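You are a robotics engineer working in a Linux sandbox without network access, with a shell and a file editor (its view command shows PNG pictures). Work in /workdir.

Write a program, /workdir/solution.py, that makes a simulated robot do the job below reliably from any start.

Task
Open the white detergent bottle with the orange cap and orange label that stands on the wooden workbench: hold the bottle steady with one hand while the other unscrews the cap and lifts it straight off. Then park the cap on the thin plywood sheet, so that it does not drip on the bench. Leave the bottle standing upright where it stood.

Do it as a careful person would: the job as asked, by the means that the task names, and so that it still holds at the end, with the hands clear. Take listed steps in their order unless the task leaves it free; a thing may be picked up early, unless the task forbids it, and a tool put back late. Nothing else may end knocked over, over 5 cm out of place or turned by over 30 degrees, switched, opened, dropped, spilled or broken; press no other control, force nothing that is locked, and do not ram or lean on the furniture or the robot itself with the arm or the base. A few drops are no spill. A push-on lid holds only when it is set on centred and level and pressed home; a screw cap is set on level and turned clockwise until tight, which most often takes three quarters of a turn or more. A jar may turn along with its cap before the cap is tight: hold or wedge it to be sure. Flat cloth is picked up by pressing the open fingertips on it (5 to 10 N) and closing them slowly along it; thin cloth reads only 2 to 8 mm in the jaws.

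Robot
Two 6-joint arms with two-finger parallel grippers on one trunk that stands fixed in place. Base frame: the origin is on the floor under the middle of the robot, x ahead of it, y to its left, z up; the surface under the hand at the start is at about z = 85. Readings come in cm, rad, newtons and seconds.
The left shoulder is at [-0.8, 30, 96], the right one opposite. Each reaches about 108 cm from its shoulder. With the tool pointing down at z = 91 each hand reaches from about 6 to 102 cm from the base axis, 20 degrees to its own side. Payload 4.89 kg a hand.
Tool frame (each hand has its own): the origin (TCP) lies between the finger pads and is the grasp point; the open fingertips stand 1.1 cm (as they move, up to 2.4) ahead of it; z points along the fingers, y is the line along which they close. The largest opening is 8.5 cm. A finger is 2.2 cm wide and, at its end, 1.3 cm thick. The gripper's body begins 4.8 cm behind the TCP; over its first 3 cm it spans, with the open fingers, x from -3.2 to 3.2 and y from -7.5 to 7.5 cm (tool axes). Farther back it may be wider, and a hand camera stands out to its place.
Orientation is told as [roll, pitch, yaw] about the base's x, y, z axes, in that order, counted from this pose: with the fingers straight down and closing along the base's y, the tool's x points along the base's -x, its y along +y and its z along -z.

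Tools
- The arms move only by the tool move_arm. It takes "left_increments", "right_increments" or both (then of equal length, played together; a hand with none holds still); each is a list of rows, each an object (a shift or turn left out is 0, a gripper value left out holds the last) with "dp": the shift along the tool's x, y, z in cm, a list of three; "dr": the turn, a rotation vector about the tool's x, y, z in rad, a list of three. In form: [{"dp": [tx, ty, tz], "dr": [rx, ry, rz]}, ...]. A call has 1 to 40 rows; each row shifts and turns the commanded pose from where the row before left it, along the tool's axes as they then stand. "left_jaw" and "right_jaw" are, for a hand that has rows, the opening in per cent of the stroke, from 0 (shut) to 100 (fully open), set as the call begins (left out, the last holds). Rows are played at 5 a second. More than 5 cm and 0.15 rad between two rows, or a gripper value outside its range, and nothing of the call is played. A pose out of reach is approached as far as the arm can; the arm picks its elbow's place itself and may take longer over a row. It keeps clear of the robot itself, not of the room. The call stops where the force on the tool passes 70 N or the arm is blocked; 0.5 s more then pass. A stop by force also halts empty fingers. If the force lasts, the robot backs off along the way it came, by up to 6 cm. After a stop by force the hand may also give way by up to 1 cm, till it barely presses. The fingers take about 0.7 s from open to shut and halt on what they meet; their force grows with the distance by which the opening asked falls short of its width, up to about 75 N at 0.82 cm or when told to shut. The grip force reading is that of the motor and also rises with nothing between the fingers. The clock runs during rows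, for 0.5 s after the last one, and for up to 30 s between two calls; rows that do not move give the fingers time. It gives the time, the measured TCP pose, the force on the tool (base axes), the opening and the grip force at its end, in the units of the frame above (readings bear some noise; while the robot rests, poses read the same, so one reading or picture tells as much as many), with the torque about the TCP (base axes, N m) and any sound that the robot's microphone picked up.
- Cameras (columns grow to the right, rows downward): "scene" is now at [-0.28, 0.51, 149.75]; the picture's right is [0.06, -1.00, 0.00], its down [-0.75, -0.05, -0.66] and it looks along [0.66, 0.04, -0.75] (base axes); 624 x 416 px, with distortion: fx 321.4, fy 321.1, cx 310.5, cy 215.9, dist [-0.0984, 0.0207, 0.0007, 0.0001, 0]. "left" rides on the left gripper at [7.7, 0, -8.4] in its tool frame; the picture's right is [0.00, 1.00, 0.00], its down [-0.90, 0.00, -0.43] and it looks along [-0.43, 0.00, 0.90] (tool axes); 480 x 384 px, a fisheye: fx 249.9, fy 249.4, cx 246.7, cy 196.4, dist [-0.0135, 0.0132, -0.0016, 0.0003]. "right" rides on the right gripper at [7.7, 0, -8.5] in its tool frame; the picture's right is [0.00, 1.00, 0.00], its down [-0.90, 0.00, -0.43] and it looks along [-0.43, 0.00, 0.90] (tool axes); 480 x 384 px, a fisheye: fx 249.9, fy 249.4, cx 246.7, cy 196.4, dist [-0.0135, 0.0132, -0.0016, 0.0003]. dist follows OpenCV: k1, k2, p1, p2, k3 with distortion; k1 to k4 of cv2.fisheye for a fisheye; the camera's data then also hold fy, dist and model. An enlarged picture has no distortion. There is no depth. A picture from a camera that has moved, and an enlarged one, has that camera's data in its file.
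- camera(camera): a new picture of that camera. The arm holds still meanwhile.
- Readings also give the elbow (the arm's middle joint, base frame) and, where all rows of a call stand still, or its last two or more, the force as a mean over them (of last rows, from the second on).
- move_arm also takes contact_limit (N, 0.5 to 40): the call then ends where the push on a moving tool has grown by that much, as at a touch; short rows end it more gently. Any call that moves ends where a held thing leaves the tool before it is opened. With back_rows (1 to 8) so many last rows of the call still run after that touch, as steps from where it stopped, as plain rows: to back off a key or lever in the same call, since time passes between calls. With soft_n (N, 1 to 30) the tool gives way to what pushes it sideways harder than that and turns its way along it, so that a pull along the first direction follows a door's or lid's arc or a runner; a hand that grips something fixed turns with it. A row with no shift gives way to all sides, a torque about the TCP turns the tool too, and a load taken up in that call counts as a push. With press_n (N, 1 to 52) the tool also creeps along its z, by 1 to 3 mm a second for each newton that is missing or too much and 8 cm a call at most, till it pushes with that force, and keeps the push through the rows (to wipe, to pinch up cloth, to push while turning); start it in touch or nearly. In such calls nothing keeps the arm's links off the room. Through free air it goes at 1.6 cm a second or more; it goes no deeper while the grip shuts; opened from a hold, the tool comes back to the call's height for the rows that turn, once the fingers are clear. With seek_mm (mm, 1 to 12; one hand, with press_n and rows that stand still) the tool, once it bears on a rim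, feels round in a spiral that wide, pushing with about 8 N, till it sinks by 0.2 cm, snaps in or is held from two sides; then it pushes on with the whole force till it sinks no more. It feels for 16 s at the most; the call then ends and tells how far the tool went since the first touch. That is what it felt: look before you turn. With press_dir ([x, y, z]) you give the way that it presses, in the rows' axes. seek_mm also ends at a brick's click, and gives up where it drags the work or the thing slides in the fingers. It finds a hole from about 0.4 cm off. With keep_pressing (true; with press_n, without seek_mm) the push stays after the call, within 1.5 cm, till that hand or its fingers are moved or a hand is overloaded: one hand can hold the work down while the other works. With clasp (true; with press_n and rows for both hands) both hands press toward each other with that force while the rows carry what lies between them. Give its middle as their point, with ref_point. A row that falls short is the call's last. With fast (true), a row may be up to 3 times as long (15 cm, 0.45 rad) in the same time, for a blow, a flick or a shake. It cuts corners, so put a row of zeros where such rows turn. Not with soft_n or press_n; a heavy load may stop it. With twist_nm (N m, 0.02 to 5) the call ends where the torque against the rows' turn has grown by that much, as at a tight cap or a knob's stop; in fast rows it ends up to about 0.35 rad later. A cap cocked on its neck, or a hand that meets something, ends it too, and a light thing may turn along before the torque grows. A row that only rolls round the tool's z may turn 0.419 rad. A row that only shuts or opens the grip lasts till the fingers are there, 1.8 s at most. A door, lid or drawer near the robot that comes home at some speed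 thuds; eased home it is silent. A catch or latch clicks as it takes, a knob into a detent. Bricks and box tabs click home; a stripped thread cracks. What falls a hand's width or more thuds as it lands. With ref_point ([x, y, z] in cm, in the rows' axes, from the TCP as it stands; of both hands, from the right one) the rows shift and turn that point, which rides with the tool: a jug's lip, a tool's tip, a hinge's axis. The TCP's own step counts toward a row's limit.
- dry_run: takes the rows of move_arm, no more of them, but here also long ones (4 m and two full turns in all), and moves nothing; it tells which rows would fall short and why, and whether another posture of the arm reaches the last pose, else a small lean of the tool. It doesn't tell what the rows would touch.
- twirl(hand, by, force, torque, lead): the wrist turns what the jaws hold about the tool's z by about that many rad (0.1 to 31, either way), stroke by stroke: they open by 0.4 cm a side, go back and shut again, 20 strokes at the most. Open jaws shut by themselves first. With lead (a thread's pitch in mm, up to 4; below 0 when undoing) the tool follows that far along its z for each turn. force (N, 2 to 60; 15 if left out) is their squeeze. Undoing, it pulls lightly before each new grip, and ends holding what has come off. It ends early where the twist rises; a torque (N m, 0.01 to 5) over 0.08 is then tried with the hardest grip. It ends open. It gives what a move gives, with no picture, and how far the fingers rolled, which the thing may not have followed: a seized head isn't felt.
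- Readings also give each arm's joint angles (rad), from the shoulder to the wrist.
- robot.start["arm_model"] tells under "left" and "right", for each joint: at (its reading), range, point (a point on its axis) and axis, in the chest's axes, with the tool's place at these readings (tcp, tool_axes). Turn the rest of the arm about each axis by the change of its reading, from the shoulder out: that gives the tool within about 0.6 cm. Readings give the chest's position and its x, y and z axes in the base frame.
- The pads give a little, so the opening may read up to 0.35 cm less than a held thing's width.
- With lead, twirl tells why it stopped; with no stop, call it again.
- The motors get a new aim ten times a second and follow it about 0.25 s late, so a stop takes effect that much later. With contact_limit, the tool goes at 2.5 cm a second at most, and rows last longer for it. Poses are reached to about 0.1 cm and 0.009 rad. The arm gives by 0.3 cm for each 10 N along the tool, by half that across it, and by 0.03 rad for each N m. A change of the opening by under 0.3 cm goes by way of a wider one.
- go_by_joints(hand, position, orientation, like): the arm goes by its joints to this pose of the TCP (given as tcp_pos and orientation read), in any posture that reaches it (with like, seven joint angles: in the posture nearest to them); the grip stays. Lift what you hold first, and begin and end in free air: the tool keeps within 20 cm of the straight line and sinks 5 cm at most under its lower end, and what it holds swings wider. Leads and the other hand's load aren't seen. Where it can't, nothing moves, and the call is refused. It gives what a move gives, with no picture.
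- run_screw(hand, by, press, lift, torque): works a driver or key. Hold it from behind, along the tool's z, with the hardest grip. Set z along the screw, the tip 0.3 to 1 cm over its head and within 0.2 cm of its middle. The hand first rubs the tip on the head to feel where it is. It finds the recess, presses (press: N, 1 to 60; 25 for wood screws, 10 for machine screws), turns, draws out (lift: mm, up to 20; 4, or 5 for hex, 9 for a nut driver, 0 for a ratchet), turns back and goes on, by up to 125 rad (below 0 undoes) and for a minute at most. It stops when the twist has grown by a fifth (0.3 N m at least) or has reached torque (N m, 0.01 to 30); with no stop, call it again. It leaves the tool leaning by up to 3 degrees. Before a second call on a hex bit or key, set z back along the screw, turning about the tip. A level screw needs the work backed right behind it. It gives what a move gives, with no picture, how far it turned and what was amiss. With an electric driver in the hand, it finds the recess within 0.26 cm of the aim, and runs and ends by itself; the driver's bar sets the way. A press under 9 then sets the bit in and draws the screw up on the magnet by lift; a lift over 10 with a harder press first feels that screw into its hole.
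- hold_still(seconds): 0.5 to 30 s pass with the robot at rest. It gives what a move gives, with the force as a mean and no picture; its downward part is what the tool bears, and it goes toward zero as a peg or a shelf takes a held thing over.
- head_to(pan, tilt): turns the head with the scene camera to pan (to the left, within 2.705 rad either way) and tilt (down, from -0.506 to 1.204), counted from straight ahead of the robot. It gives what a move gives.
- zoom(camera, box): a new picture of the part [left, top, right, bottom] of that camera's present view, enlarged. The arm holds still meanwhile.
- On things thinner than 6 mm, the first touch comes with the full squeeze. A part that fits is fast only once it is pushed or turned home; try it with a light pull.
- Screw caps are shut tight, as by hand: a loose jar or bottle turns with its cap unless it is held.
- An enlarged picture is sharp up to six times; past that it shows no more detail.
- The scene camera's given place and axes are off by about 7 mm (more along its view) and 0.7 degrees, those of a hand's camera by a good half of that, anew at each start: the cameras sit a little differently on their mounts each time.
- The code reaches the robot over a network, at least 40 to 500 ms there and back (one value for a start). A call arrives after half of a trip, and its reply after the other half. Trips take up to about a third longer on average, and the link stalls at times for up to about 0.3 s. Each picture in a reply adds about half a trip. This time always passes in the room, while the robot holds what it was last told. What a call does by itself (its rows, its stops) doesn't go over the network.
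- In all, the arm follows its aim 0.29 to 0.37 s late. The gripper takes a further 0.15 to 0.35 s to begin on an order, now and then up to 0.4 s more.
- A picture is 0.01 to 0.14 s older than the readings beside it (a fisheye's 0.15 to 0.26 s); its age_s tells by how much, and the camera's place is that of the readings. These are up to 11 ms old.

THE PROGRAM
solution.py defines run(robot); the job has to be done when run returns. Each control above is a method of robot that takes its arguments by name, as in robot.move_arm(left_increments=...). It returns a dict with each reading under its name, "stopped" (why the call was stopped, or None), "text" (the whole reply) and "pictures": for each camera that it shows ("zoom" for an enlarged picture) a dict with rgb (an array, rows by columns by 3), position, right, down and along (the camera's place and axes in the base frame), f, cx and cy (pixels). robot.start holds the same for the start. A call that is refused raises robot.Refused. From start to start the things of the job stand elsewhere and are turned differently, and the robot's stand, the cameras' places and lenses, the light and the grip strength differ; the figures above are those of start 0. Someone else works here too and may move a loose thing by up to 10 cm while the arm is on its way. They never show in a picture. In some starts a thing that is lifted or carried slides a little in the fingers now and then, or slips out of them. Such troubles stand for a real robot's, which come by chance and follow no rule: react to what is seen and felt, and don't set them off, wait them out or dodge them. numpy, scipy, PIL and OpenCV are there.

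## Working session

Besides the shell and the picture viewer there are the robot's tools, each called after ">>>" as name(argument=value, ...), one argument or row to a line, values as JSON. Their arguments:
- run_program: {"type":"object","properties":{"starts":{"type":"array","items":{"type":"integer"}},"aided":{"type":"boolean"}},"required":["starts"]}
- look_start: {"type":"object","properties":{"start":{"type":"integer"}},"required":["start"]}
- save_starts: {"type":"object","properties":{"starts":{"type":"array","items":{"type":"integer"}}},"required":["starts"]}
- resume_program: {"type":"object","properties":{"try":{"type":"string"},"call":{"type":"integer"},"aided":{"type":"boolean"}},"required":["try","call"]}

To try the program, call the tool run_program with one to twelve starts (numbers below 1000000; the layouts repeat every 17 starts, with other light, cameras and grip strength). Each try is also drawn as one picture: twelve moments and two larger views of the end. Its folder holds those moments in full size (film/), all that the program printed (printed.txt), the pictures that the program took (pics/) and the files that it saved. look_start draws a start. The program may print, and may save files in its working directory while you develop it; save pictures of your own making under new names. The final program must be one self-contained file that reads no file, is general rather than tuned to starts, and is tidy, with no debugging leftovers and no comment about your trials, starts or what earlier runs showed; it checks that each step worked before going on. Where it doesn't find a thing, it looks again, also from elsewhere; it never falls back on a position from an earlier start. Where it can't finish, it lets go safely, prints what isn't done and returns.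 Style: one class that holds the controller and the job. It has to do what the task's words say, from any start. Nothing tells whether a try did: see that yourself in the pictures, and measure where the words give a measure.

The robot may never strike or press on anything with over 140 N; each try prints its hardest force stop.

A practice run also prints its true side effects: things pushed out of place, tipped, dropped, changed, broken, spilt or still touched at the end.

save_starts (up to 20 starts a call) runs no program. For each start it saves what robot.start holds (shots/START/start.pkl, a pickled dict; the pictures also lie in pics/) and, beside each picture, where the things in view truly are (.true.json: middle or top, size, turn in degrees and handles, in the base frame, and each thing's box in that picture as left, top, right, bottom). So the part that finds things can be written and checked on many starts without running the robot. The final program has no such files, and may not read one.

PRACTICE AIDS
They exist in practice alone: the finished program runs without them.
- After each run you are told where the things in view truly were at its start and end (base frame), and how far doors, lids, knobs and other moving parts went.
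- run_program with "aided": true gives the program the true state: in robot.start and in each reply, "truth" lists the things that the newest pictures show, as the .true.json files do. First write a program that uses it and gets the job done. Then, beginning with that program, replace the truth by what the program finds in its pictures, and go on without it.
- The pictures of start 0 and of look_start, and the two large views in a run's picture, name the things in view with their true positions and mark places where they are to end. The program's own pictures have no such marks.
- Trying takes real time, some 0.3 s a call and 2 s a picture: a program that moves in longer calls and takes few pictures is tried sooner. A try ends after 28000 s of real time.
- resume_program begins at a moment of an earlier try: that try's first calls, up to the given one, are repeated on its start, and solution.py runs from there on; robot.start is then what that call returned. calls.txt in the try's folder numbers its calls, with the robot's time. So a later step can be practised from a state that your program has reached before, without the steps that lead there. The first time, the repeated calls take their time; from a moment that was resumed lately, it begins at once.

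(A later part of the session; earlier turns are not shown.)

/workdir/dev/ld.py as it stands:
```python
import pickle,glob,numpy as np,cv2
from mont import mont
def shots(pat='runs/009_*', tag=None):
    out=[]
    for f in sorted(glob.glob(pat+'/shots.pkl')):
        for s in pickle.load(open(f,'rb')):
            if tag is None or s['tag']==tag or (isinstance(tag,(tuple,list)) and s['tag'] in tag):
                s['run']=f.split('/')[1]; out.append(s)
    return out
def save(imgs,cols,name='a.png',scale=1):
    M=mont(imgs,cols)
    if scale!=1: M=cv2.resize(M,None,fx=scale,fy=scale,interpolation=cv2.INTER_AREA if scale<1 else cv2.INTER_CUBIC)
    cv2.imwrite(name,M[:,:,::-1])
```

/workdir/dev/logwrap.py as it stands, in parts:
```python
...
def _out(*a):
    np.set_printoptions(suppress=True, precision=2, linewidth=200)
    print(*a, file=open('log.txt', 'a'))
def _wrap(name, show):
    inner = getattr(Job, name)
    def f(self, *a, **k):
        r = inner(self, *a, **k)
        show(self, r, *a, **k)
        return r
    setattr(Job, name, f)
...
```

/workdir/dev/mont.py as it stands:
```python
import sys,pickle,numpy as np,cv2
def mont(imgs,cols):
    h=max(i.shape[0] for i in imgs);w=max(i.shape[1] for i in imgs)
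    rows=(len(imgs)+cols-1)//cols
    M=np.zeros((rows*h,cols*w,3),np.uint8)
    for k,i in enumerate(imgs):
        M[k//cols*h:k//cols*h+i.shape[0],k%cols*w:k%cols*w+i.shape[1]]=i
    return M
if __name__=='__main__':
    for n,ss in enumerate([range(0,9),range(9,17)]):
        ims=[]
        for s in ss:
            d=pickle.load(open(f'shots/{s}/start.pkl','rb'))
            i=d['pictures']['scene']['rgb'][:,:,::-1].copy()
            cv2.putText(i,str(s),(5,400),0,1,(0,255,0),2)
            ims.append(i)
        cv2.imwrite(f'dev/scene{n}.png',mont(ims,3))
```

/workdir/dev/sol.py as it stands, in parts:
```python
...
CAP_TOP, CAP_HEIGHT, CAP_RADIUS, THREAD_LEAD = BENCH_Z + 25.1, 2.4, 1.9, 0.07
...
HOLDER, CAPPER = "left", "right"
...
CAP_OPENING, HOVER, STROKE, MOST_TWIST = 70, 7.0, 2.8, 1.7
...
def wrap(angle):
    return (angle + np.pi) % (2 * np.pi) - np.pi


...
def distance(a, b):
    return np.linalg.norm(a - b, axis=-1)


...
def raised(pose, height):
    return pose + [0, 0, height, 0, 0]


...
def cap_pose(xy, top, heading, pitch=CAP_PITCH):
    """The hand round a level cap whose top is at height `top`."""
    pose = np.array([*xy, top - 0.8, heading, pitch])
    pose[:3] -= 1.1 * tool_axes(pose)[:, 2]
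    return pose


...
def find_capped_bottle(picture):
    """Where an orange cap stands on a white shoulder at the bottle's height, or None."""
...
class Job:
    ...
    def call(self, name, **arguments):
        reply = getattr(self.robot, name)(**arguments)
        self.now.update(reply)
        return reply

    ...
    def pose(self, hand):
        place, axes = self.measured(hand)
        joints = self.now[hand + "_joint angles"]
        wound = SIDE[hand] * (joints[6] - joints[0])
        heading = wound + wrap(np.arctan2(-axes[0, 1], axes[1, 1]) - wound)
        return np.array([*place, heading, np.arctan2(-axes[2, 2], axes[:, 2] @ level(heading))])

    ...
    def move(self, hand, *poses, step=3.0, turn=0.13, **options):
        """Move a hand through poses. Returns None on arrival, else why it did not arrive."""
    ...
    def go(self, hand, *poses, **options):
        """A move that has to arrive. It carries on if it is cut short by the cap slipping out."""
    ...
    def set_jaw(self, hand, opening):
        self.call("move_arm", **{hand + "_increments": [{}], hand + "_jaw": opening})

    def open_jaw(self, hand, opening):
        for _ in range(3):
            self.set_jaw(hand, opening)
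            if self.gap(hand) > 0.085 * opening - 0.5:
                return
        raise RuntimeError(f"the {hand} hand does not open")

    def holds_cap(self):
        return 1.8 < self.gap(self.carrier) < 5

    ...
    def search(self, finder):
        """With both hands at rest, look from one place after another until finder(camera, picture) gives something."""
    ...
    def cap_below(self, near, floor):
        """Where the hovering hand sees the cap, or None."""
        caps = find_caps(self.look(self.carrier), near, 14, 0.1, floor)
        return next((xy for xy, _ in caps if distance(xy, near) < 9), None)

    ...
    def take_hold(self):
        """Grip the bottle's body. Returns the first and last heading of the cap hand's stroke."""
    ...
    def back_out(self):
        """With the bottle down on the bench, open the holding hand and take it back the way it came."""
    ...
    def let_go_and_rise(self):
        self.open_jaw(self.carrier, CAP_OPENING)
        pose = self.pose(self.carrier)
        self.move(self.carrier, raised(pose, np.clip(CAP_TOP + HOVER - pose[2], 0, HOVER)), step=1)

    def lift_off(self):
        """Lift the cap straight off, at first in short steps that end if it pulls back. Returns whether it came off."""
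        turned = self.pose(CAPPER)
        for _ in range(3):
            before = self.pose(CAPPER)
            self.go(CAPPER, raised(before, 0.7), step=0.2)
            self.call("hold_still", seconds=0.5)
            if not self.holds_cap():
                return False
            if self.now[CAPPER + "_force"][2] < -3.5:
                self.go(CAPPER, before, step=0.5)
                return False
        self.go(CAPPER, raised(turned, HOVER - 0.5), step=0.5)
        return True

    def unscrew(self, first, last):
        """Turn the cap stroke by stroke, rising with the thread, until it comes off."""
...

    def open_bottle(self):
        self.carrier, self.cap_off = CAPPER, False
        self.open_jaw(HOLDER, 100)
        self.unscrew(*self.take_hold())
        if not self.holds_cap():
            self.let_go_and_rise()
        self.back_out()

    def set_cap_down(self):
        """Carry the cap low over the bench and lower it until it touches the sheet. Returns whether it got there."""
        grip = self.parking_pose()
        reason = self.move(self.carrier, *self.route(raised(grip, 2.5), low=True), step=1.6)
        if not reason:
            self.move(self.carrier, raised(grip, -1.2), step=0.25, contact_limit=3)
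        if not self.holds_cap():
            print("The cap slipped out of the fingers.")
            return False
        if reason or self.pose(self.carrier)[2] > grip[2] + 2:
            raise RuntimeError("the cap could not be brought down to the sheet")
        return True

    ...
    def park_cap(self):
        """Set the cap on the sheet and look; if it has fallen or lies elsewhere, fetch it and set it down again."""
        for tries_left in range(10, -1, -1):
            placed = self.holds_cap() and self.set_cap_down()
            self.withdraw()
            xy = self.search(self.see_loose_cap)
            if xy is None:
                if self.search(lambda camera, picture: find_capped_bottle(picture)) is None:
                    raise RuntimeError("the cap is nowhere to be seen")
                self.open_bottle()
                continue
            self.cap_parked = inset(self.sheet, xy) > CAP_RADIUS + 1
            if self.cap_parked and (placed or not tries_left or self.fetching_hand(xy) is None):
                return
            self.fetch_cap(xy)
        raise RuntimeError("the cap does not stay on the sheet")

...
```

>>> run_program(
  starts=[0,1,2,5,6,8,9,10,12,15],
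  aided=true,
)

```text
start 0: the program ran to its end; ended at 307 s after 145 calls; force stops 0; side effects: none; picture: runs/021_start0/film.png
truly, at the start (base frame, cm): detergent bottle middle [59.9, -26.6, 97.4], turned -65.0 degrees; lid middle [59.9, -26.6, 108.9], turned -65.0 degrees; plywood sheet middle [91.3, 20.7, 85.1], turned -74.0 degrees
truly, at the end (base frame, cm): detergent bottle middle [60.2, -26.7, 97.4], turned -60.0 degrees; lid middle [84.3, 16.1, 86.5], turned 6.0 degrees; plywood sheet middle [91.3, 20.7, 85.1], turned -74.0 degrees
truly, parts that move: claw finger slides from 0 (shut) to 17 (open) mm: 0 at the start, 0 to 0 on the way, 0 at the end; wrist link turns from -90 (shut) to 90 (open) degrees: 0 at the start, 0 to 0 on the way, 0 at the end; forearm link turns from -75 (shut) to 105 (open) degrees: -0 at the start, -0 to -0 on the way, -0 at the end; upper arm link turns from -90 (shut) to 90 (open) degrees: -0 at the start, -0 to -0 on the way, -0 at the end; arm power switch slides from 0 (shut) to 14 (open) mm: 0 at the start, 0 to 0 on the way, 0 at the end; curl key slides from 0 (shut) to 2 (open) mm: -0 at the start, -0 to -0 on the way, -0 at the end; home key slides from 0 (shut) to 2 (open) mm: -0 at the start, -0 to -0 on the way, -0 at the end; turn dial turns from -70 (shut) to 70 (open) degrees: 0 at the start, 0 to 0 on the way, 0 at the end
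Done: the cap lies on the sheet and the open bottle stands in its place.

start 1: the program ran to its end; ended at 307 s after 145 calls; force stops 0; side effects: none; picture: runs/021_start1/film.png
truly, at the start (base frame, cm): detergent bottle middle [62.5, -22.2, 97.4], turned 131.0 degrees; lid middle [62.5, -22.2, 108.9], turned 131.0 degrees; plywood sheet middle [91.3, 10.6, 85.1], turned -74.0 degrees
truly, at the end (base frame, cm): detergent bottle middle [62.6, -22.2, 97.4], turned 134.0 degrees; lid middle [83.3, 14.9, 86.5], turned 163.0 degrees; plywood sheet middle [91.3, 10.6, 85.1], turned -74.0 degrees
truly, parts that move: wire cutters handle turns from 0 (shut) to 22 (open) degrees: -0 at the start, -0 to -0 on the way, -0 at the end
Done: the cap lies on the sheet and the open bottle stands in its place.

start 2: the program ran to its end; ended at 374 s after 161 calls; force stops 0; side effects: none; picture: runs/021_start2/film.png
truly, at the start (base frame, cm): detergent bottle middle [72.0, -27.9, 97.4], turned -175.0 degrees; lid middle [72.0, -27.9, 108.9], turned -175.0 degrees; plywood sheet middle [96.3, 10.6, 85.1], turned -74.0 degrees
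truly, at the end (base frame, cm): detergent bottle middle [72.1, -27.9, 97.4], turned -175.0 degrees; lid middle [71.5, -27.8, 110.4], turned 142.0 degrees; plywood sheet middle [96.3, 10.6, 85.1], turned -74.0 degrees
truly, parts that move: claw finger slides from 0 (shut) to 17 (open) mm: 0 at the start, 0 to 0 on the way, 0 at the end; wrist link turns from -90 (shut) to 90 (open) degrees: 0 at the start, 0 to 0 on the way, 0 at the end; forearm link turns from -75 (shut) to 105 (open) degrees: -0 at the start, -0 to -0 on the way, -0 at the end; upper arm link turns from -90 (shut) to 90 (open) degrees: -0 at the start, -0 to -0 on the way, -0 at the end
Stopped because the bottle could not be held. Not done: opening the bottle, parking the cap on the sheet, the last check of the bottle.

start 5: the program ran to its end; ended at 307 s after 143 calls; force stops 0; side effects: none; picture: runs/021_start5/film.png
truly, at the start (base frame, cm): detergent bottle middle [51.1, -11.2, 97.4], turned -46.0 degrees; lid middle [51.1, -11.2, 108.9], turned -46.0 degrees; plywood sheet middle [91.3, 10.6, 85.1], turned -74.0 degrees
truly, at the end (base frame, cm): detergent bottle middle [51.2, -11.2, 97.4], turned -44.0 degrees; lid middle [88.6, 7.8, 86.5], turned -13.0 degrees; plywood sheet middle [91.3, 10.6, 85.1], turned -74.0 degrees
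truly, parts that move: wire cutters handle turns from 0 (shut) to 22 (open) degrees: -0 at the start, -0 to -0 on the way, -0 at the end
Done: the cap lies on the sheet and the open bottle stands in its place.

start 6: the program ran to its end; ended at 335 s after 161 calls; force stops 0; side effects: none; picture: runs/021_start6/film.png
truly, at the start (base frame, cm): detergent bottle middle [50.1, -30.1, 97.4], turned -156.0 degrees; lid middle [50.1, -30.1, 108.9], turned -156.0 degrees; plywood sheet middle [86.3, 10.7, 85.1], turned -74.0 degrees
truly, at the end (base frame, cm): detergent bottle middle [50.5, -30.1, 97.4], turned -152.0 degrees; lid middle [81.2, 5.1, 86.5], turned -99.0 degrees; plywood sheet middle [86.3, 10.7, 85.1], turned -74.0 degrees
truly, parts that move: arm power switch slides from 0 (shut) to 14 (open) mm: 0 at the start, 0 to 0 on the way, 0 at the end; wire cutters handle turns from 0 (shut) to 22 (open) degrees: -0 at the start, -0 to -0 on the way, -0 at the end
Done: the cap lies on the sheet and the open bottle stands in its place.

start 8: the program ran to its end; ended at 315 s after 149 calls; force stops 0; side effects: none; picture: runs/021_start8/film.png
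truly, at the start (base frame, cm): detergent bottle middle [57.0, -22.0, 97.4], turned 146.0 degrees; lid middle [57.0, -22.0, 108.9], turned 146.0 degrees; plywood sheet middle [96.3, 10.7, 85.1], turned -74.0 degrees
truly, at the end (base frame, cm): detergent bottle middle [57.1, -21.9, 97.4], turned 150.0 degrees; lid middle [90.4, 0.7, 86.5], turned -121.0 degrees; plywood sheet middle [96.3, 10.7, 85.1], turned -74.0 degrees
Done: the cap lies on the sheet and the open bottle stands in its place.

start 9: the program ran to its end; ended at 400 s after 157 calls; force stops 0; side effects: none; picture: runs/021_start9/film.png
truly, at the start (base frame, cm): detergent bottle middle [54.2, -18.0, 97.4], turned 22.0 degrees; lid middle [54.2, -18.0, 108.9], turned 22.0 degrees; plywood sheet middle [91.3, 15.7, 85.1], turned -74.0 degrees
truly, at the end (base frame, cm): detergent bottle middle [54.3, -17.8, 97.4], turned 24.0 degrees; lid middle [85.0, 3.7, 86.5], turned 121.0 degrees; plywood sheet middle [91.3, 15.7, 85.1], turned -74.0 degrees
Done: the cap lies on the sheet and the open bottle stands in its place.

start 10: the program ran to its end; ended at 328 s after 153 calls; force stops 0; side effects: none; picture: runs/021_start10/film.png
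truly, at the start (base frame, cm): detergent bottle middle [60.2, -29.5, 97.4], turned 115.0 degrees; lid middle [60.2, -29.5, 108.9], turned 115.0 degrees; plywood sheet middle [91.3, 20.7, 85.1], turned -74.0 degrees
truly, at the end (base frame, cm): detergent bottle middle [60.2, -29.5, 97.4], turned 114.0 degrees; lid middle [59.5, -29.3, 110.3], turned 70.0 degrees; plywood sheet middle [91.3, 20.7, 85.1], turned -74.0 degrees
truly, parts that move: claw finger slides from 0 (shut) to 17 (open) mm: 0 at the start, 0 to 0 on the way, 0 at the end; wrist link turns from -90 (shut) to 90 (open) degrees: 0 at the start, 0 to 0 on the way, 0 at the end; forearm link turns from -75 (shut) to 105 (open) degrees: -0 at the start, -0 to -0 on the way, -0 at the end; arm power switch slides from 0 (shut) to 14 (open) mm: 0 at the start, 0 to 0 on the way, 0 at the end; upper arm link turns from -90 (shut) to 90 (open) degrees: -0 at the start, -0 to -0 on the way, -0 at the end; curl key slides from 0 (shut) to 2 (open) mm: -0 at the start, -0 to -0 on the way, -0 at the end; home key slides from 0 (shut) to 2 (open) mm: -0 at the start, -0 to -0 on the way, -0 at the end; grip key slides from 0 (shut) to 2 (open) mm: -0 at the start, -0 to -0 on the way, -0 at the end
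Stopped because the bottle could not be held. Not done: opening the bottle, parking the cap on the sheet, the last check of the bottle.

start 12: the program ran to its end; ended at 334 s after 158 calls; force stops 0; side effects: none; picture: runs/021_start12/film.png
truly, at the start (base frame, cm): detergent bottle middle [56.5, 3.1, 97.4], turned -164.0 degrees; lid middle [56.5, 3.1, 108.9], turned -164.0 degrees; plywood sheet middle [86.3, 15.6, 85.1], turned -74.0 degrees
truly, at the end (base frame, cm): detergent bottle middle [56.5, 3.3, 97.4], turned -161.0 degrees; lid middle [80.1, 15.4, 86.5], turned -90.0 degrees; plywood sheet middle [86.3, 15.6, 85.1], turned -74.0 degrees
truly, parts that move: wire cutters handle turns from 0 (shut) to 22 (open) degrees: -0 at the start, -0 to -0 on the way, -0 at the end
Done: the cap lies on the sheet and the open bottle stands in its place.

start 15: the program ran to its end; ended at 351 s after 143 calls; force stops 0; side effects: none; picture: runs/021_start15/film.png
truly, at the start (base frame, cm): detergent bottle middle [61.5, -21.4, 97.4], turned -55.0 degrees; lid middle [61.5, -21.4, 108.9], turned -55.0 degrees; plywood sheet middle [86.3, 15.6, 85.1], turned -74.0 degrees
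truly, at the end (base frame, cm): detergent bottle middle [61.7, -21.3, 97.4], turned -52.0 degrees; lid middle [82.7, 14.0, 86.5], turned -40.0 degrees; plywood sheet middle [86.3, 15.6, 85.1], turned -74.0 degrees
truly, parts that move: claw finger slides from 0 (shut) to 17 (open) mm: 0 at the start, 0 to 0 on the way, 0 at the end; wrist link turns from -90 (shut) to 90 (open) degrees: 0 at the start, 0 to 0 on the way, 0 at the end; forearm link turns from -75 (shut) to 105 (open) degrees: -0 at the start, -0 to -0 on the way, -0 at the end; upper arm link turns from -90 (shut) to 90 (open) degrees: -0 at the start, -0 to -0 on the way, -0 at the end; wire cutters handle turns from 0 (shut) to 22 (open) degrees: -0 at the start, -0 to -0 on the way, -0 at the end
Done: the cap lies on the sheet and the open bottle stands in its place.
```

```bash
cd /workdir && for s in 2 10 0 9; do echo == $s; grep -v "^find_sheet" runs/021_start$s/log.txt | awk '/^NECK/{f=1} f' | grep -E "NECK|SURVEY|truth|CLOSE|jaw 0|Mz -?[01]\.[3-9]|F \[[^]]*, -([4-9]|1[0-9])\.[0-9]\]" | uniq | cut -c1-150 | head -16; done; for s in 1 5 6 8 12 15; do grep NECK runs/021_start$s/log.txt; done; cd dev; python - <<'EOF'
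from ld import *
import os
ims=[]
for r in (2,10):
    S=pickle.load(open(f'../runs/021_start{r}/shots.pkl','rb'))
    S=[s for s in S if s['tag']=='survey']
    for s in S[3:6]: ims.append(s['rgb'])
save(ims,3,'o.png')
EOF
```

```text
== 2
NECK DROP 3.5 [ 71.79 -28.27 113.72   1.61   1.22]
   truth ('det', [72.1, -27.9, 97.4], -175.0, 0) ('lid', [71.5, -27.8, 110.4], 142.0, 25)
SURVEY False [ 73.8 -26.8] [ 71.91 -27.92] 5.0 [-0.23 -0.47 -0.26]
   truth ('det', [72.1, -27.9, 97.4], -175.0, 0) ('lid', [71.5, -27.8, 110.4], 142.0, 25)
SURVEY False [ 73.8 -26.8] [ 71.91 -27.92] 5.0 [-0.23 -0.47 -0.26]
   truth ('det', [72.1, -27.9, 97.4], -175.0, 0) ('lid', [71.5, -27.8, 110.4], 142.0, 25)
SURVEY False [ 73.4 -26.8] [ 71.91 -27.92] 5.0 [-0.23 -0.47 -0.26]
   truth ('det', [72.1, -27.9, 97.4], -175.0, 0) ('lid', [71.5, -27.8, 110.4], 142.0, 25)
SURVEY False [ 73.8 -26.8] [ 71.91 -27.92] 5.0 [-0.23 -0.47 -0.26]
   truth ('det', [72.1, -27.9, 97.4], -175.0, 0) ('lid', [71.5, -27.8, 110.4], 142.0, 25)
SURVEY False [ 73.8 -26.8] [ 71.91 -27.92] 5.0 [-0.23 -0.47 -0.26]
   truth ('det', [72.1, -27.9, 97.4], -175.0, 0) ('lid', [71.5, -27.8, 110.4], 142.0, 25)
SURVEY False [ 73.8 -26.8] [ 71.91 -27.92] 5.0 [-0.23 -0.47 -0.26]
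== 10
NECK DROP 0.0 [ 59.88 -30.05 117.32   1.63   1.23]
   truth ('det', [60.2, -29.5, 97.4], 114.0, 0) ('lid', [59.5, -29.3, 110.3], 70.0, 31)
SURVEY False [ 59.8 -28.4] [ 59.84 -29.49] 115.0 [0.57 0.18 0.61]
   truth ('det', [60.2, -29.5, 97.4], 114.0, 0) ('lid', [59.5, -29.3, 110.3], 70.0, 31)
SURVEY False [ 59.8 -28.4] [ 59.84 -29.49] 115.0 [0.57 0.18 0.61]
   truth ('det', [60.2, -29.5, 97.4], 114.0, 0) ('lid', [59.5, -29.3, 110.3], 70.0, 31)
SURVEY False [ 60.2 -28.4] [ 59.84 -29.49] 115.0 [0.57 0.18 0.61]
   truth ('det', [60.2, -29.5, 97.4], 114.0, 0) ('lid', [59.5, -29.3, 110.3], 70.0, 31)
SURVEY False [ 59.8 -28.4] [ 59.84 -29.49] 115.0 [0.57 0.18 0.61]
   truth ('det', [60.2, -29.5, 97.4], 114.0, 0) ('lid', [59.5, -29.3, 110.3], 70.0, 31)
SURVEY False [ 60.2 -28.4] [ 59.84 -29.49] 115.0 [0.57 0.18 0.61]
   truth ('det', [60.2, -29.5, 97.4], 114.0, 0) ('lid', [59.5, -29.3, 110.3], 70.0, 31)
SURVEY False [ 60.2 -28.4] [ 59.84 -29.49] 115.0 [0.57 0.18 0.61]
== 0
NECK DROP 4.5 [ 60.02 -26.97 112.8    1.68   1.22]
   truth ('det', [59.9, -26.7, 97.4], -65.0, 0) ('lid', [59.9, -26.7, 109.3], -100.0, 0)
SURVEY True [ 57.4 -24. ] [ 59.96 -26.59] 115.0 [-0.73 -0.01  1.07]
   truth ('det', [59.9, -26.7, 97.4], -65.0, 0) ('lid', [59.9, -26.7, 109.3], -100.0, 0)
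left t 224.1 [ 59.17 -24.93  97.62  -1.14   0.35] F [0.3, 0.5, -0.1] Mz 0.03 gap 6.18 72.4 jaw 0
   truth ('det', [60.0, -26.7, 97.4], -65.0, 0) ('lid', [60.1, -26.7, 109.3], -100.0, 0)
CLOSE IN True [ 60.03 -26.43]
right t 235.9 [ 59.86 -26.15 110.36  -1.12   1.22] F [-1.4, -1.5, 2.5] Mz -0.02 gap 3.95 72.5 jaw 0
   truth ('det', [60.2, -26.7, 97.4], -60.0, 0) ('lid', [84.3, 16.1, 86.5], 6.0, 0)
== 9
NECK DROP 4.5 [ 54.33 -18.52 112.69   1.86   1.21]
   truth ('det', [54.2, -18.0, 97.4], 21.0, 0) ('lid', [54.2, -18.0, 109.3], -16.0, 0)
SURVEY True [ 53.8 -18. ] [ 54.28 -18.1 ] 22.0 [ 0.18 -0.42  0.54]
   truth ('det', [54.2, -18.0, 97.4], 21.0, 0) ('lid', [54.2, -18.0, 109.3], -16.0, 0)
left t 307.1 [ 52.57 -18.8   97.52   0.38   0.35] F [-0.1, 0.0, -0.2] Mz 0.0 gap 6.17 71.3 jaw 0
   truth ('det', [54.3, -18.1, 97.4], 21.0, 0) ('lid', [54.3, -18.1, 109.3], -17.0, 0)
CLOSE IN True [ 54.36 -18.16]
right t 318.2 [ 54.16 -17.89 110.42  -0.94   1.22] F [-0.8, -0.6, 0.7] Mz 0.02 gap 3.97 71.6 jaw 0
   truth ('det', [54.3, -17.8, 97.4], 24.0, 0) ('lid', [85.0, 3.7, 86.5], 121.0, 0)
NECK DROP 2.0 [ 62.48 -22.82 115.41   1.74   1.22]
NECK DROP 4.5 [ 51.29 -11.53 112.74   2.     1.22]
NECK DROP 4.5 [ 50.21 -30.63 112.86   1.66   1.22]
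NECK DROP 4.5 [ 57.19 -22.26 112.74   1.78   1.22]
NECK DROP 0.0 [ 56.64   2.7  117.26   2.13   1.23]
NECK DROP 4.5 [ 61.58 -21.68 112.83   1.76   1.22]
```

View /workdir/dev/o.png

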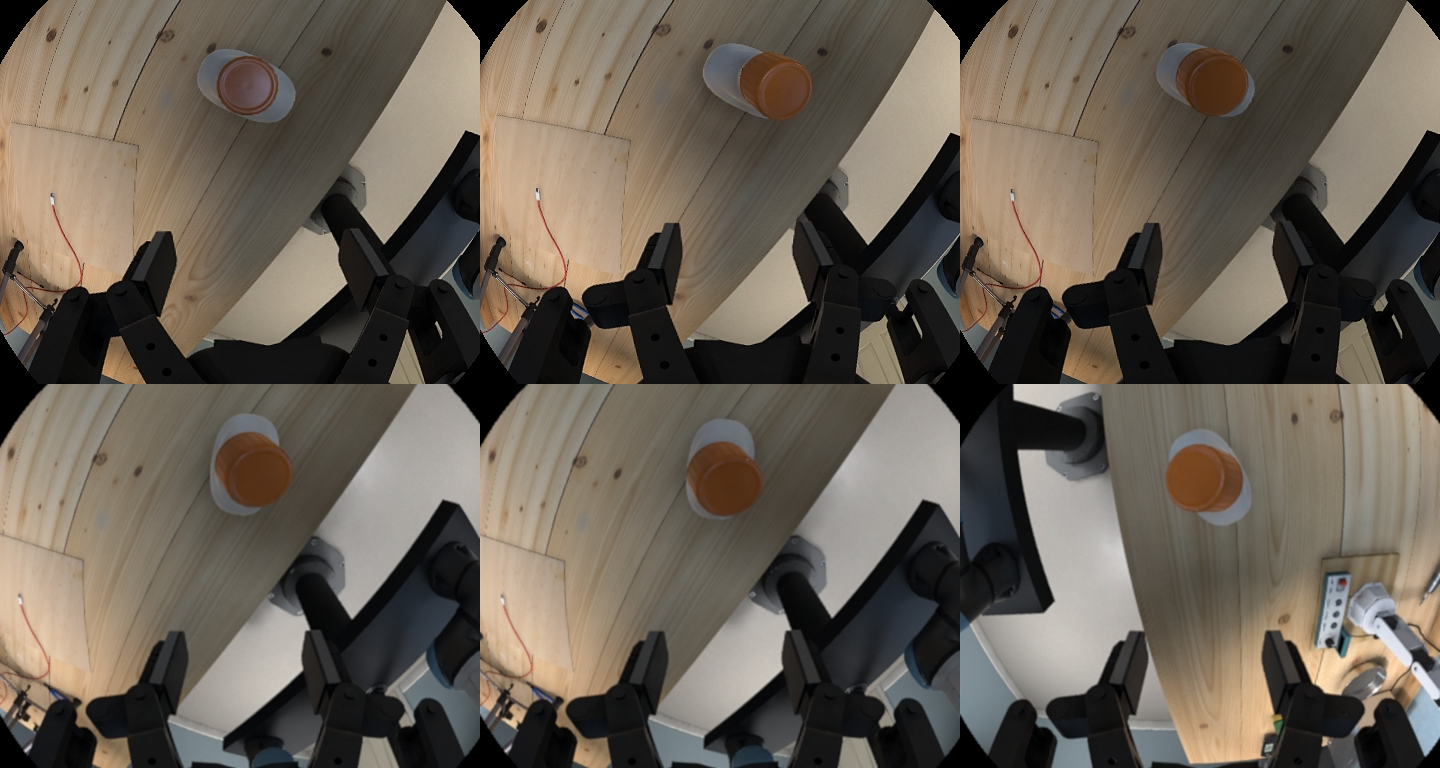

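```bash
cd /workdir && python - <<'EOF'
s = open('dev/sol.py').read()
old = s[s.index("    def open_bottle(self):"):s.index("    def set_cap_down(self):")]
new = '''    def retake_cap(self):
        """Lift the cap off again if it has slipped back on to the neck. Returns whether it lay there."""
        self.carrier = CAPPER
        self.let_go_and_rise()
        self.go(CAPPER, self.wait)
        xy = self.cap_below(self.xy, CAP_TOP - CAP_HEIGHT)
        if xy is None or distance(xy, self.xy) > 3:
            return False
        print("The cap has slipped back on to the neck.")
        self.open_jaw(CAPPER, 90)
        self.move(CAPPER, cap_pose(self.xy, CAP_TOP + 0.6, self.wait[3]), step=0.5, contact_limit=3)
        self.set_jaw(CAPPER, 0)
        if not self.lift_off():
            self.let_go_and_rise()
        return True

    def open_bottle(self):
        self.open_jaw(HOLDER, 100)
        self.unscrew(*self.take_hold())
        for _ in range(4):
            self.go(CAPPER, self.wait)
            if self.holds_cap() or not self.retake_cap():
                break
        self.back_out()

'''
s = s.replace(old, new)
old = '''                if self.search(lambda camera, picture: find_capped_bottle(picture)) is None:
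                    raise RuntimeError("the cap is nowhere to be seen")
                self.open_bottle()
                continue
'''
new = '''                if self.retake_cap():
                    continue
                raise RuntimeError("the cap is nowhere to be seen")
'''
assert old in s
s = s.replace(old, new)
s = s.replace("self.go(CAPPER, raised(turned, HOVER - 0.5), step=0.5)", "self.go(CAPPER, raised(turned, CAP_TOP + HOVER - turned[2]), step=0.5)")
open('dev/sol.py', 'w').write(s)
EOF
cat > dev/neck.py <<'EOF'


# practice only: let the cap go above the neck, twice: with the bottle held, and after the holder has left
def _drop(self, salt):
    rng = np.random.default_rng(int(abs(self.xy[0]) * 10) + salt)
    p = self.pose(CAPPER)
    h = rng.choice([0, 2, 3.5])
    self.move(CAPPER, raised(p, -h) + [*rng.uniform(-0.3, 0.3, 2), 0, 0, 0], step=0.5, contact_limit=3)
    _out('NECK DROP', h, self.pose(CAPPER))
    self.set_jaw(CAPPER, 70)
    self.call('hold_still', seconds=1)
_un = Job.unscrew
def _unscrew(self, *a):
    _un(self, *a); _drop(self, 0)
Job.unscrew = _unscrew
_ob = Job.open_bottle
def _open(self):
    _ob(self)
    if self.holds_cap(): _drop(self, 1)
Job.open_bottle = _open
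_wrap('fetching_hand', lambda self, r, xy: _out('FETCH', r, xy))
_wrap('retake_cap', lambda self, r: _out('RETAKE', r, self.holds_cap()))
EOF
cat dev/sol.py dev/logwrap.py dev/neck.py > solution.py && python -c "import solution"
```

```text
(no output)
```

>>> run_program(
  starts=[0,1,2,4,6,8,9,10,12,15],
  aided=true,
)

```text
start 0: the program ran to its end; ended at 181 s after 95 calls; force stops 0; side effects: detergent/cap on the floor; detergent/cap was dropped, not set down; picture: runs/022_start0/film.png
truly, at the start (base frame, cm): detergent bottle middle [59.9, -26.6, 97.4], turned -65.0 degrees; lid middle [59.9, -26.6, 108.9], turned -65.0 degrees; plywood sheet middle [91.3, 20.7, 85.1], turned -74.0 degrees
truly, at the end (base frame, cm): detergent bottle middle [60.0, -26.6, 97.4], turned -64.0 degrees; lid middle [42.3, 8.3, 2.0], turned -129.0 degrees; plywood sheet middle [91.3, 20.7, 85.1], turned -74.0 degrees
truly, parts that move: claw finger slides from 0 (shut) to 17 (open) mm: 0 at the start, 0 to 0 on the way, 0 at the end; wrist link turns from -90 (shut) to 90 (open) degrees: 0 at the start, 0 to 0 on the way, 0 at the end; forearm link turns from -75 (shut) to 105 (open) degrees: -0 at the start, -0 to -0 on the way, -0 at the end; upper arm link turns from -90 (shut) to 90 (open) degrees: -0 at the start, -0 to -0 on the way, -0 at the end; arm power switch slides from 0 (shut) to 14 (open) mm: 0 at the start, 0 to 0 on the way, 0 at the end; curl key slides from 0 (shut) to 2 (open) mm: -0 at the start, -0 to -0 on the way, -0 at the end; home key slides from 0 (shut) to 2 (open) mm: -0 at the start, -0 to -0 on the way, -0 at the end; turn dial turns from -70 (shut) to 70 (open) degrees: 0 at the start, 0 to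 0 on the way, 0 at the end
Stopped because the cap is nowhere to be seen. Not done: parking the cap on the sheet, the last check of the bottle.

start 1: the program ran to its end; ended at 252 s after 113 calls; force stops 0; side effects: none; picture: runs/022_start1/film.png
truly, at the start (base frame, cm): detergent bottle middle [62.5, -22.2, 97.4], turned 131.0 degrees; lid middle [62.5, -22.2, 108.9], turned 131.0 degrees; plywood sheet middle [91.3, 10.6, 85.1], turned -74.0 degrees
truly, at the end (base frame, cm): detergent bottle middle [62.5, -22.3, 97.4], turned 131.0 degrees; lid middle [83.9, 14.5, 86.5], turned -8.0 degrees; plywood sheet middle [91.3, 10.6, 85.1], turned -74.0 degrees
truly, parts that move: arm turntable turns from -135 (shut) to 135 (open) degrees: -0 at the start, -0 to -0 on the way, -0 at the end; upper arm link turns from -90 (shut) to 90 (open) degrees: -0 at the start, -0 to -0 on the way, -0 at the end; forearm link turns from -75 (shut) to 105 (open) degrees: -0 at the start, -0 to -0 on the way, -0 at the end; turn dial turns from -70 (shut) to 70 (open) degrees: 0 at the start, 0 to 0 on the way, 0 at the end; wire cutters handle turns from 0 (shut) to 22 (open) degrees: -0 at the start, -0 to -0 on the way, -0 at the end
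The cap has slipped back on to the neck.
Done: the cap lies on the sheet and the open bottle stands in its place.

start 2: the program ran to its end; ended at 279 s after 114 calls; force stops 0; side effects: none; picture: runs/022_start2/film.png
truly, at the start (base frame, cm): detergent bottle middle [72.0, -27.9, 97.4], turned -175.0 degrees; lid middle [72.0, -27.9, 108.9], turned -175.0 degrees; plywood sheet middle [96.3, 10.6, 85.1], turned -74.0 degrees
truly, at the end (base frame, cm): detergent bottle middle [72.0, -27.9, 97.4], turned -175.0 degrees; lid middle [91.5, 2.6, 87.3], turned -179.0 degrees; plywood sheet middle [96.3, 10.6, 85.1], turned -74.0 degrees
truly, parts that move: claw finger slides from 0 (shut) to 17 (open) mm: 0 at the start, 0 to 0 on the way, 0 at the end; wrist link turns from -90 (shut) to 90 (open) degrees: 0 at the start, 0 to 0 on the way, 0 at the end; forearm link turns from -75 (shut) to 105 (open) degrees: -0 at the start, -0 to -0 on the way, -0 at the end; upper arm link turns from -90 (shut) to 90 (open) degrees: -0 at the start, -0 to -0 on the way, -0 at the end
The cap has slipped back on to the neck.
Done: the cap lies on the sheet and the open bottle stands in its place.

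start 4: the program ran to its end; ended at 222 s after 109 calls; force stops 0; side effects: detergent/cap on the floor; detergent/cap was dropped, not set down; picture: runs/022_start4/film.png
truly, at the start (base frame, cm): detergent bottle middle [74.9, -29.4, 97.4], turned 131.0 degrees; lid middle [74.9, -29.4, 108.9], turned 131.0 degrees; plywood sheet middle [96.3, 15.7, 85.1], turned -74.0 degrees
truly, at the end (base frame, cm): detergent bottle middle [75.0, -29.4, 97.4], turned 131.0 degrees; lid middle [68.1, 4.7, 1.2], turned 92.0 degrees; plywood sheet middle [96.3, 15.7, 85.1], turned -74.0 degrees
truly, parts that move: claw finger slides from 0 (shut) to 17 (open) mm: 0 at the start, 0 to 0 on the way, 0 at the end; wrist link turns from -90 (shut) to 90 (open) degrees: 0 at the start, 0 to 0 on the way, 0 at the end; forearm link turns from -75 (shut) to 105 (open) degrees: -0 at the start, -0 to -0 on the way, -0 at the end; arm power switch slides from 0 (shut) to 14 (open) mm: 0 at the start, 0 to 0 on the way, 0 at the end; upper arm link turns from -90 (shut) to 90 (open) degrees: -0 at the start, -0 to -0 on the way, -0 at the end; curl key slides from 0 (shut) to 2 (open) mm: -0 at the start, -0 to -0 on the way, -0 at the end; arm turntable turns from -135 (shut) to 135 (open) degrees: -0 at the start, -0 to -0 on the way, -0 at the end; turn dial turns from -70 (shut) to 70 (open) degrees: 0 at the start, 0 to 0 on the way, 0 at the end
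The cap has slipped back on to the neck.
Stopped because the cap is nowhere to be seen. Not done: parking the cap on the sheet, the last check of the bottle.

start 6: the program ran to its end; ended at 278 s after 134 calls; force stops 0; side effects: none; picture: runs/022_start6/film.png
truly, at the start (base frame, cm): detergent bottle middle [50.1, -30.1, 97.4], turned -156.0 degrees; lid middle [50.1, -30.1, 108.9], turned -156.0 degrees; plywood sheet middle [86.3, 10.7, 85.1], turned -74.0 degrees
truly, at the end (base frame, cm): detergent bottle middle [50.3, -30.0, 97.4], turned -156.0 degrees; lid middle [81.2, 4.9, 86.5], turned -121.0 degrees; plywood sheet middle [86.3, 10.7, 85.1], turned -74.0 degrees
truly, parts that move: wire cutters handle turns from 0 (shut) to 22 (open) degrees: -0 at the start, -0 to -0 on the way, -0 at the end
The cap has slipped back on to the neck.
The cap has slipped back on to the neck.
Done: the cap lies on the sheet and the open bottle stands in its place.

start 8: the program ran to its end; ended at 268 s after 128 calls; force stops 0; side effects: none; picture: runs/022_start8/film.png
truly, at the start (base frame, cm): detergent bottle middle [57.0, -22.0, 97.4], turned 146.0 degrees; lid middle [57.0, -22.0, 108.9], turned 146.0 degrees; plywood sheet middle [96.3, 10.7, 85.1], turned -74.0 degrees
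truly, at the end (base frame, cm): detergent bottle middle [57.1, -22.0, 97.4], turned 146.0 degrees; lid middle [90.1, 1.5, 86.5], turned 89.0 degrees; plywood sheet middle [96.3, 10.7, 85.1], turned -74.0 degrees
The cap has slipped back on to the neck.
The cap has slipped back on to the neck.
Done: the cap lies on the sheet and the open bottle stands in its place.

start 9: the program ran to its end; ended at 344 s after 131 calls; force stops 0; side effects: none; picture: runs/022_start9/film.png
truly, at the start (base frame, cm): detergent bottle middle [54.2, -18.0, 97.4], turned 22.0 degrees; lid middle [54.2, -18.0, 108.9], turned 22.0 degrees; plywood sheet middle [91.3, 15.7, 85.1], turned -74.0 degrees
truly, at the end (base frame, cm): detergent bottle middle [54.2, -18.1, 97.4], turned 21.0 degrees; lid middle [84.5, 3.2, 86.5], turned -70.0 degrees; plywood sheet middle [91.3, 15.7, 85.1], turned -74.0 degrees
The cap has slipped back on to the neck.
The cap has slipped back on to the neck.
Done: the cap lies on the sheet and the open bottle stands in its place.

start 10: the program ran to its end; ended at 261 s after 124 calls; force stops 0; side effects: none; picture: runs/022_start10/film.png
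truly, at the start (base frame, cm): detergent bottle middle [60.2, -29.5, 97.4], turned 115.0 degrees; lid middle [60.2, -29.5, 108.9], turned 115.0 degrees; plywood sheet middle [91.3, 20.7, 85.1], turned -74.0 degrees
truly, at the end (base frame, cm): detergent bottle middle [60.2, -29.5, 97.4], turned 114.0 degrees; lid middle [86.1, 12.6, 86.5], turned 25.0 degrees; plywood sheet middle [91.3, 20.7, 85.1], turned -74.0 degrees
truly, parts that move: claw finger slides from 0 (shut) to 17 (open) mm: 0 at the start, 0 to 0 on the way, 0 at the end; wrist link turns from -90 (shut) to 90 (open) degrees: 0 at the start, 0 to 0 on the way, 0 at the end; arm power switch slides from 0 (shut) to 14 (open) mm: 0 at the start, 0 to 0 on the way, 0 at the end; forearm link turns from -75 (shut) to 105 (open) degrees: -0 at the start, -0 to -0 on the way, -0 at the end; upper arm link turns from -90 (shut) to 90 (open) degrees: -0 at the start, -0 to -0 on the way, -0 at the end; curl key slides from 0 (shut) to 2 (open) mm: -0 at the start, -0 to -0 on the way, -0 at the end; home key slides from 0 (shut) to 2 (open) mm: -0 at the start, -0 to -0 on the way, -0 at the end; grip key slides from 0 (shut) to 2 (open) mm: -0 at the start, -0 to -0 on the way, -0 at the end
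The cap has slipped back on to the neck.
The cap has slipped back on to the neck.
Done: the cap lies on the sheet and the open bottle stands in its place.

start 12: the program ran to its end; ended at 230 s after 99 calls; force stops 0; side effects: none; picture: runs/022_start12/film.png
truly, at the start (base frame, cm): detergent bottle middle [56.5, 3.1, 97.4], turned -164.0 degrees; lid middle [56.5, 3.1, 108.9], turned -164.0 degrees; plywood sheet middle [86.3, 15.6, 85.1], turned -74.0 degrees
truly, at the end (base frame, cm): detergent bottle middle [56.6, 3.1, 97.4], turned -164.0 degrees; lid middle [92.0, 11.5, 86.5], turned 11.0 degrees; plywood sheet middle [86.3, 15.6, 85.1], turned -74.0 degrees
truly, parts that move: wire cutters handle turns from 0 (shut) to 22 (open) degrees: -0 at the start, -0 to -0 on the way, -0 at the end
Done: the cap lies on the sheet and the open bottle stands in its place.

start 15: the program ran to its end; ended at 260 s after 112 calls; force stops 0; side effects: detergent/cap was dropped, not set down; picture: runs/022_start15/film.png
truly, at the start (base frame, cm): detergent bottle middle [61.5, -21.4, 97.4], turned -55.0 degrees; lid middle [61.5, -21.4, 108.9], turned -55.0 degrees; plywood sheet middle [86.3, 15.6, 85.1], turned -74.0 degrees
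truly, at the end (base frame, cm): detergent bottle middle [61.6, -21.4, 97.4], turned -55.0 degrees; lid middle [63.5, -27.5, 87.0], turned 168.0 degrees; plywood sheet middle [86.3, 15.6, 85.1], turned -74.0 degrees
truly, parts that move: claw finger slides from 0 (shut) to 17 (open) mm: 0 at the start, 0 to 0 on the way, 0 at the end; wrist link turns from -90 (shut) to 90 (open) degrees: 0 at the start, 0 to 0 on the way, 0 at the end; forearm link turns from -75 (shut) to 105 (open) degrees: -0 at the start, -0 to -0 on the way, -0 at the end; upper arm link turns from -90 (shut) to 90 (open) degrees: -0 at the start, -0 to -0 on the way, -0 at the end; arm power switch slides from 0 (shut) to 14 (open) mm: 0 at the start, 0 to 0 on the way, 0 at the end; curl key slides from 0 (shut) to 2 (open) mm: -0 at the start, -0 to -0 on the way, -0 at the end; home key slides from 0 (shut) to 2 (open) mm: -0 at the start, -0 to -0 on the way, -0 at the end; grip key slides from 0 (shut) to 2 (open) mm: -0 at the start, -0 to -0 on the way, -0 at the end
Stopped because the cap is nowhere to be seen. Not done: parking the cap on the sheet, the last check of the bottle.
```

```bash
cd /workdir && python - <<'EOF'
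import glob,re,numpy as np
rows=[]; carries=0
for f in sorted(glob.glob('runs/0*/log.txt')):
    L=open(f).read().split('\n')
    grip=None; path=0; last=None
    for l in L:
        m=re.match(r'(left|right) t ([\d.]+) \[([^\]]*)\].*gap ([\d.]+) ([-\d.]+)(.*)',l)
        if not m: continue
        p=np.array(m[3].split(),float)[:3]; gap=float(m[4]); t=float(m[2])
        if 'jaw 0' in m[6] and 2<gap<5: grip=(m[1],p,t); path=0; last=p; continue
        if grip and m[1]==grip[0]:
            path+=np.linalg.norm(p-last); last=p
            if 'left the tool' in l:
                rows.append((f.split('/')[1],grip[1][2]>100,round(path,1),round(np.linalg.norm((p-grip[1])[:2]),1),round(p[2]-87.5,1),round(t-grip[2],1))); grip=None
for r in rows: print(r)
print(len(glob.glob('runs/0*/log.txt')))
EOF
```

```text
('013_start14', np.True_, np.float64(48.6), np.float64(31.2), np.float64(3.0), 41.7)
('013_start3', np.True_, np.float64(60.0), np.float64(44.3), np.float64(2.8), 46.8)
('014_start20', np.True_, np.float64(43.4), np.float64(28.9), np.float64(9.9), 39.5)
('014_start20', np.False_, np.float64(13.0), np.float64(10.5), np.float64(2.9), 4.5)
('015_start0', np.False_, np.float64(41.3), np.float64(38.8), np.float64(2.9), 8.2)
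('015_start8', np.True_, np.float64(35.0), np.float64(20.2), np.float64(11.8), 40.5)
('015_start8', np.False_, np.float64(18.6), np.float64(16.2), np.float64(2.9), 10.1)
('015_start8', np.False_, np.float64(18.0), np.float64(14.5), np.float64(8.2), 9.9)
('017_start13', np.True_, np.float64(30.4), np.float64(18.1), np.float64(16.9), 40.5)
('017_start6', np.False_, np.float64(9.5), np.float64(7.0), np.float64(2.9), 4.0)
('019_start27', np.True_, np.float64(55.3), np.float64(40.0), np.float64(5.2), 47.5)
('019_start29', np.True_, np.float64(43.3), np.float64(23.8), np.float64(3.0), 41.3)
('019_start31', np.True_, np.float64(68.0), np.float64(53.8), np.float64(3.1), 51.7)
('019_start32', np.True_, np.float64(33.9), np.float64(19.2), np.float64(12.4), 42.9)
('019_start32', np.False_, np.float64(25.6), np.float64(22.9), np.float64(6.5), 9.5)
('020_start7', np.True_, np.float64(32.6), np.float64(18.9), np.float64(14.4), 41.6)
('020_start7', np.False_, np.float64(10.2), np.float64(7.7), np.float64(3.0), 3.9)
('020_start7', np.False_, np.float64(21.2), np.float64(18.6), np.float64(3.0), 5.4)
99
```

```bash
cd /workdir && cat > dev/turn.py <<'EOF'


# practice only: pretend that the bottle cannot be held as it stands
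_plans = Job.plans
def plans(self, yaw, **k):
    if not hasattr(self, 'yaw0'):
        self.yaw0 = yaw
        self.ban = np.radians([10, 33, 50][int(abs(self.xy[0])) % 3])
    if abs(wrap(2 * (yaw - self.yaw0))) / 2 < self.ban:
        return iter(())
    return _plans(self, yaw, **k)
Job.plans = plans
_wrap('turn_bottle', lambda self, r, a, top: _out('TURN', np.degrees(a), top, self.turned))
EOF
cat dev/sol.py dev/logwrap.py dev/turn.py > solution.py && python -c "import solution"
```

```text
(no output)
```

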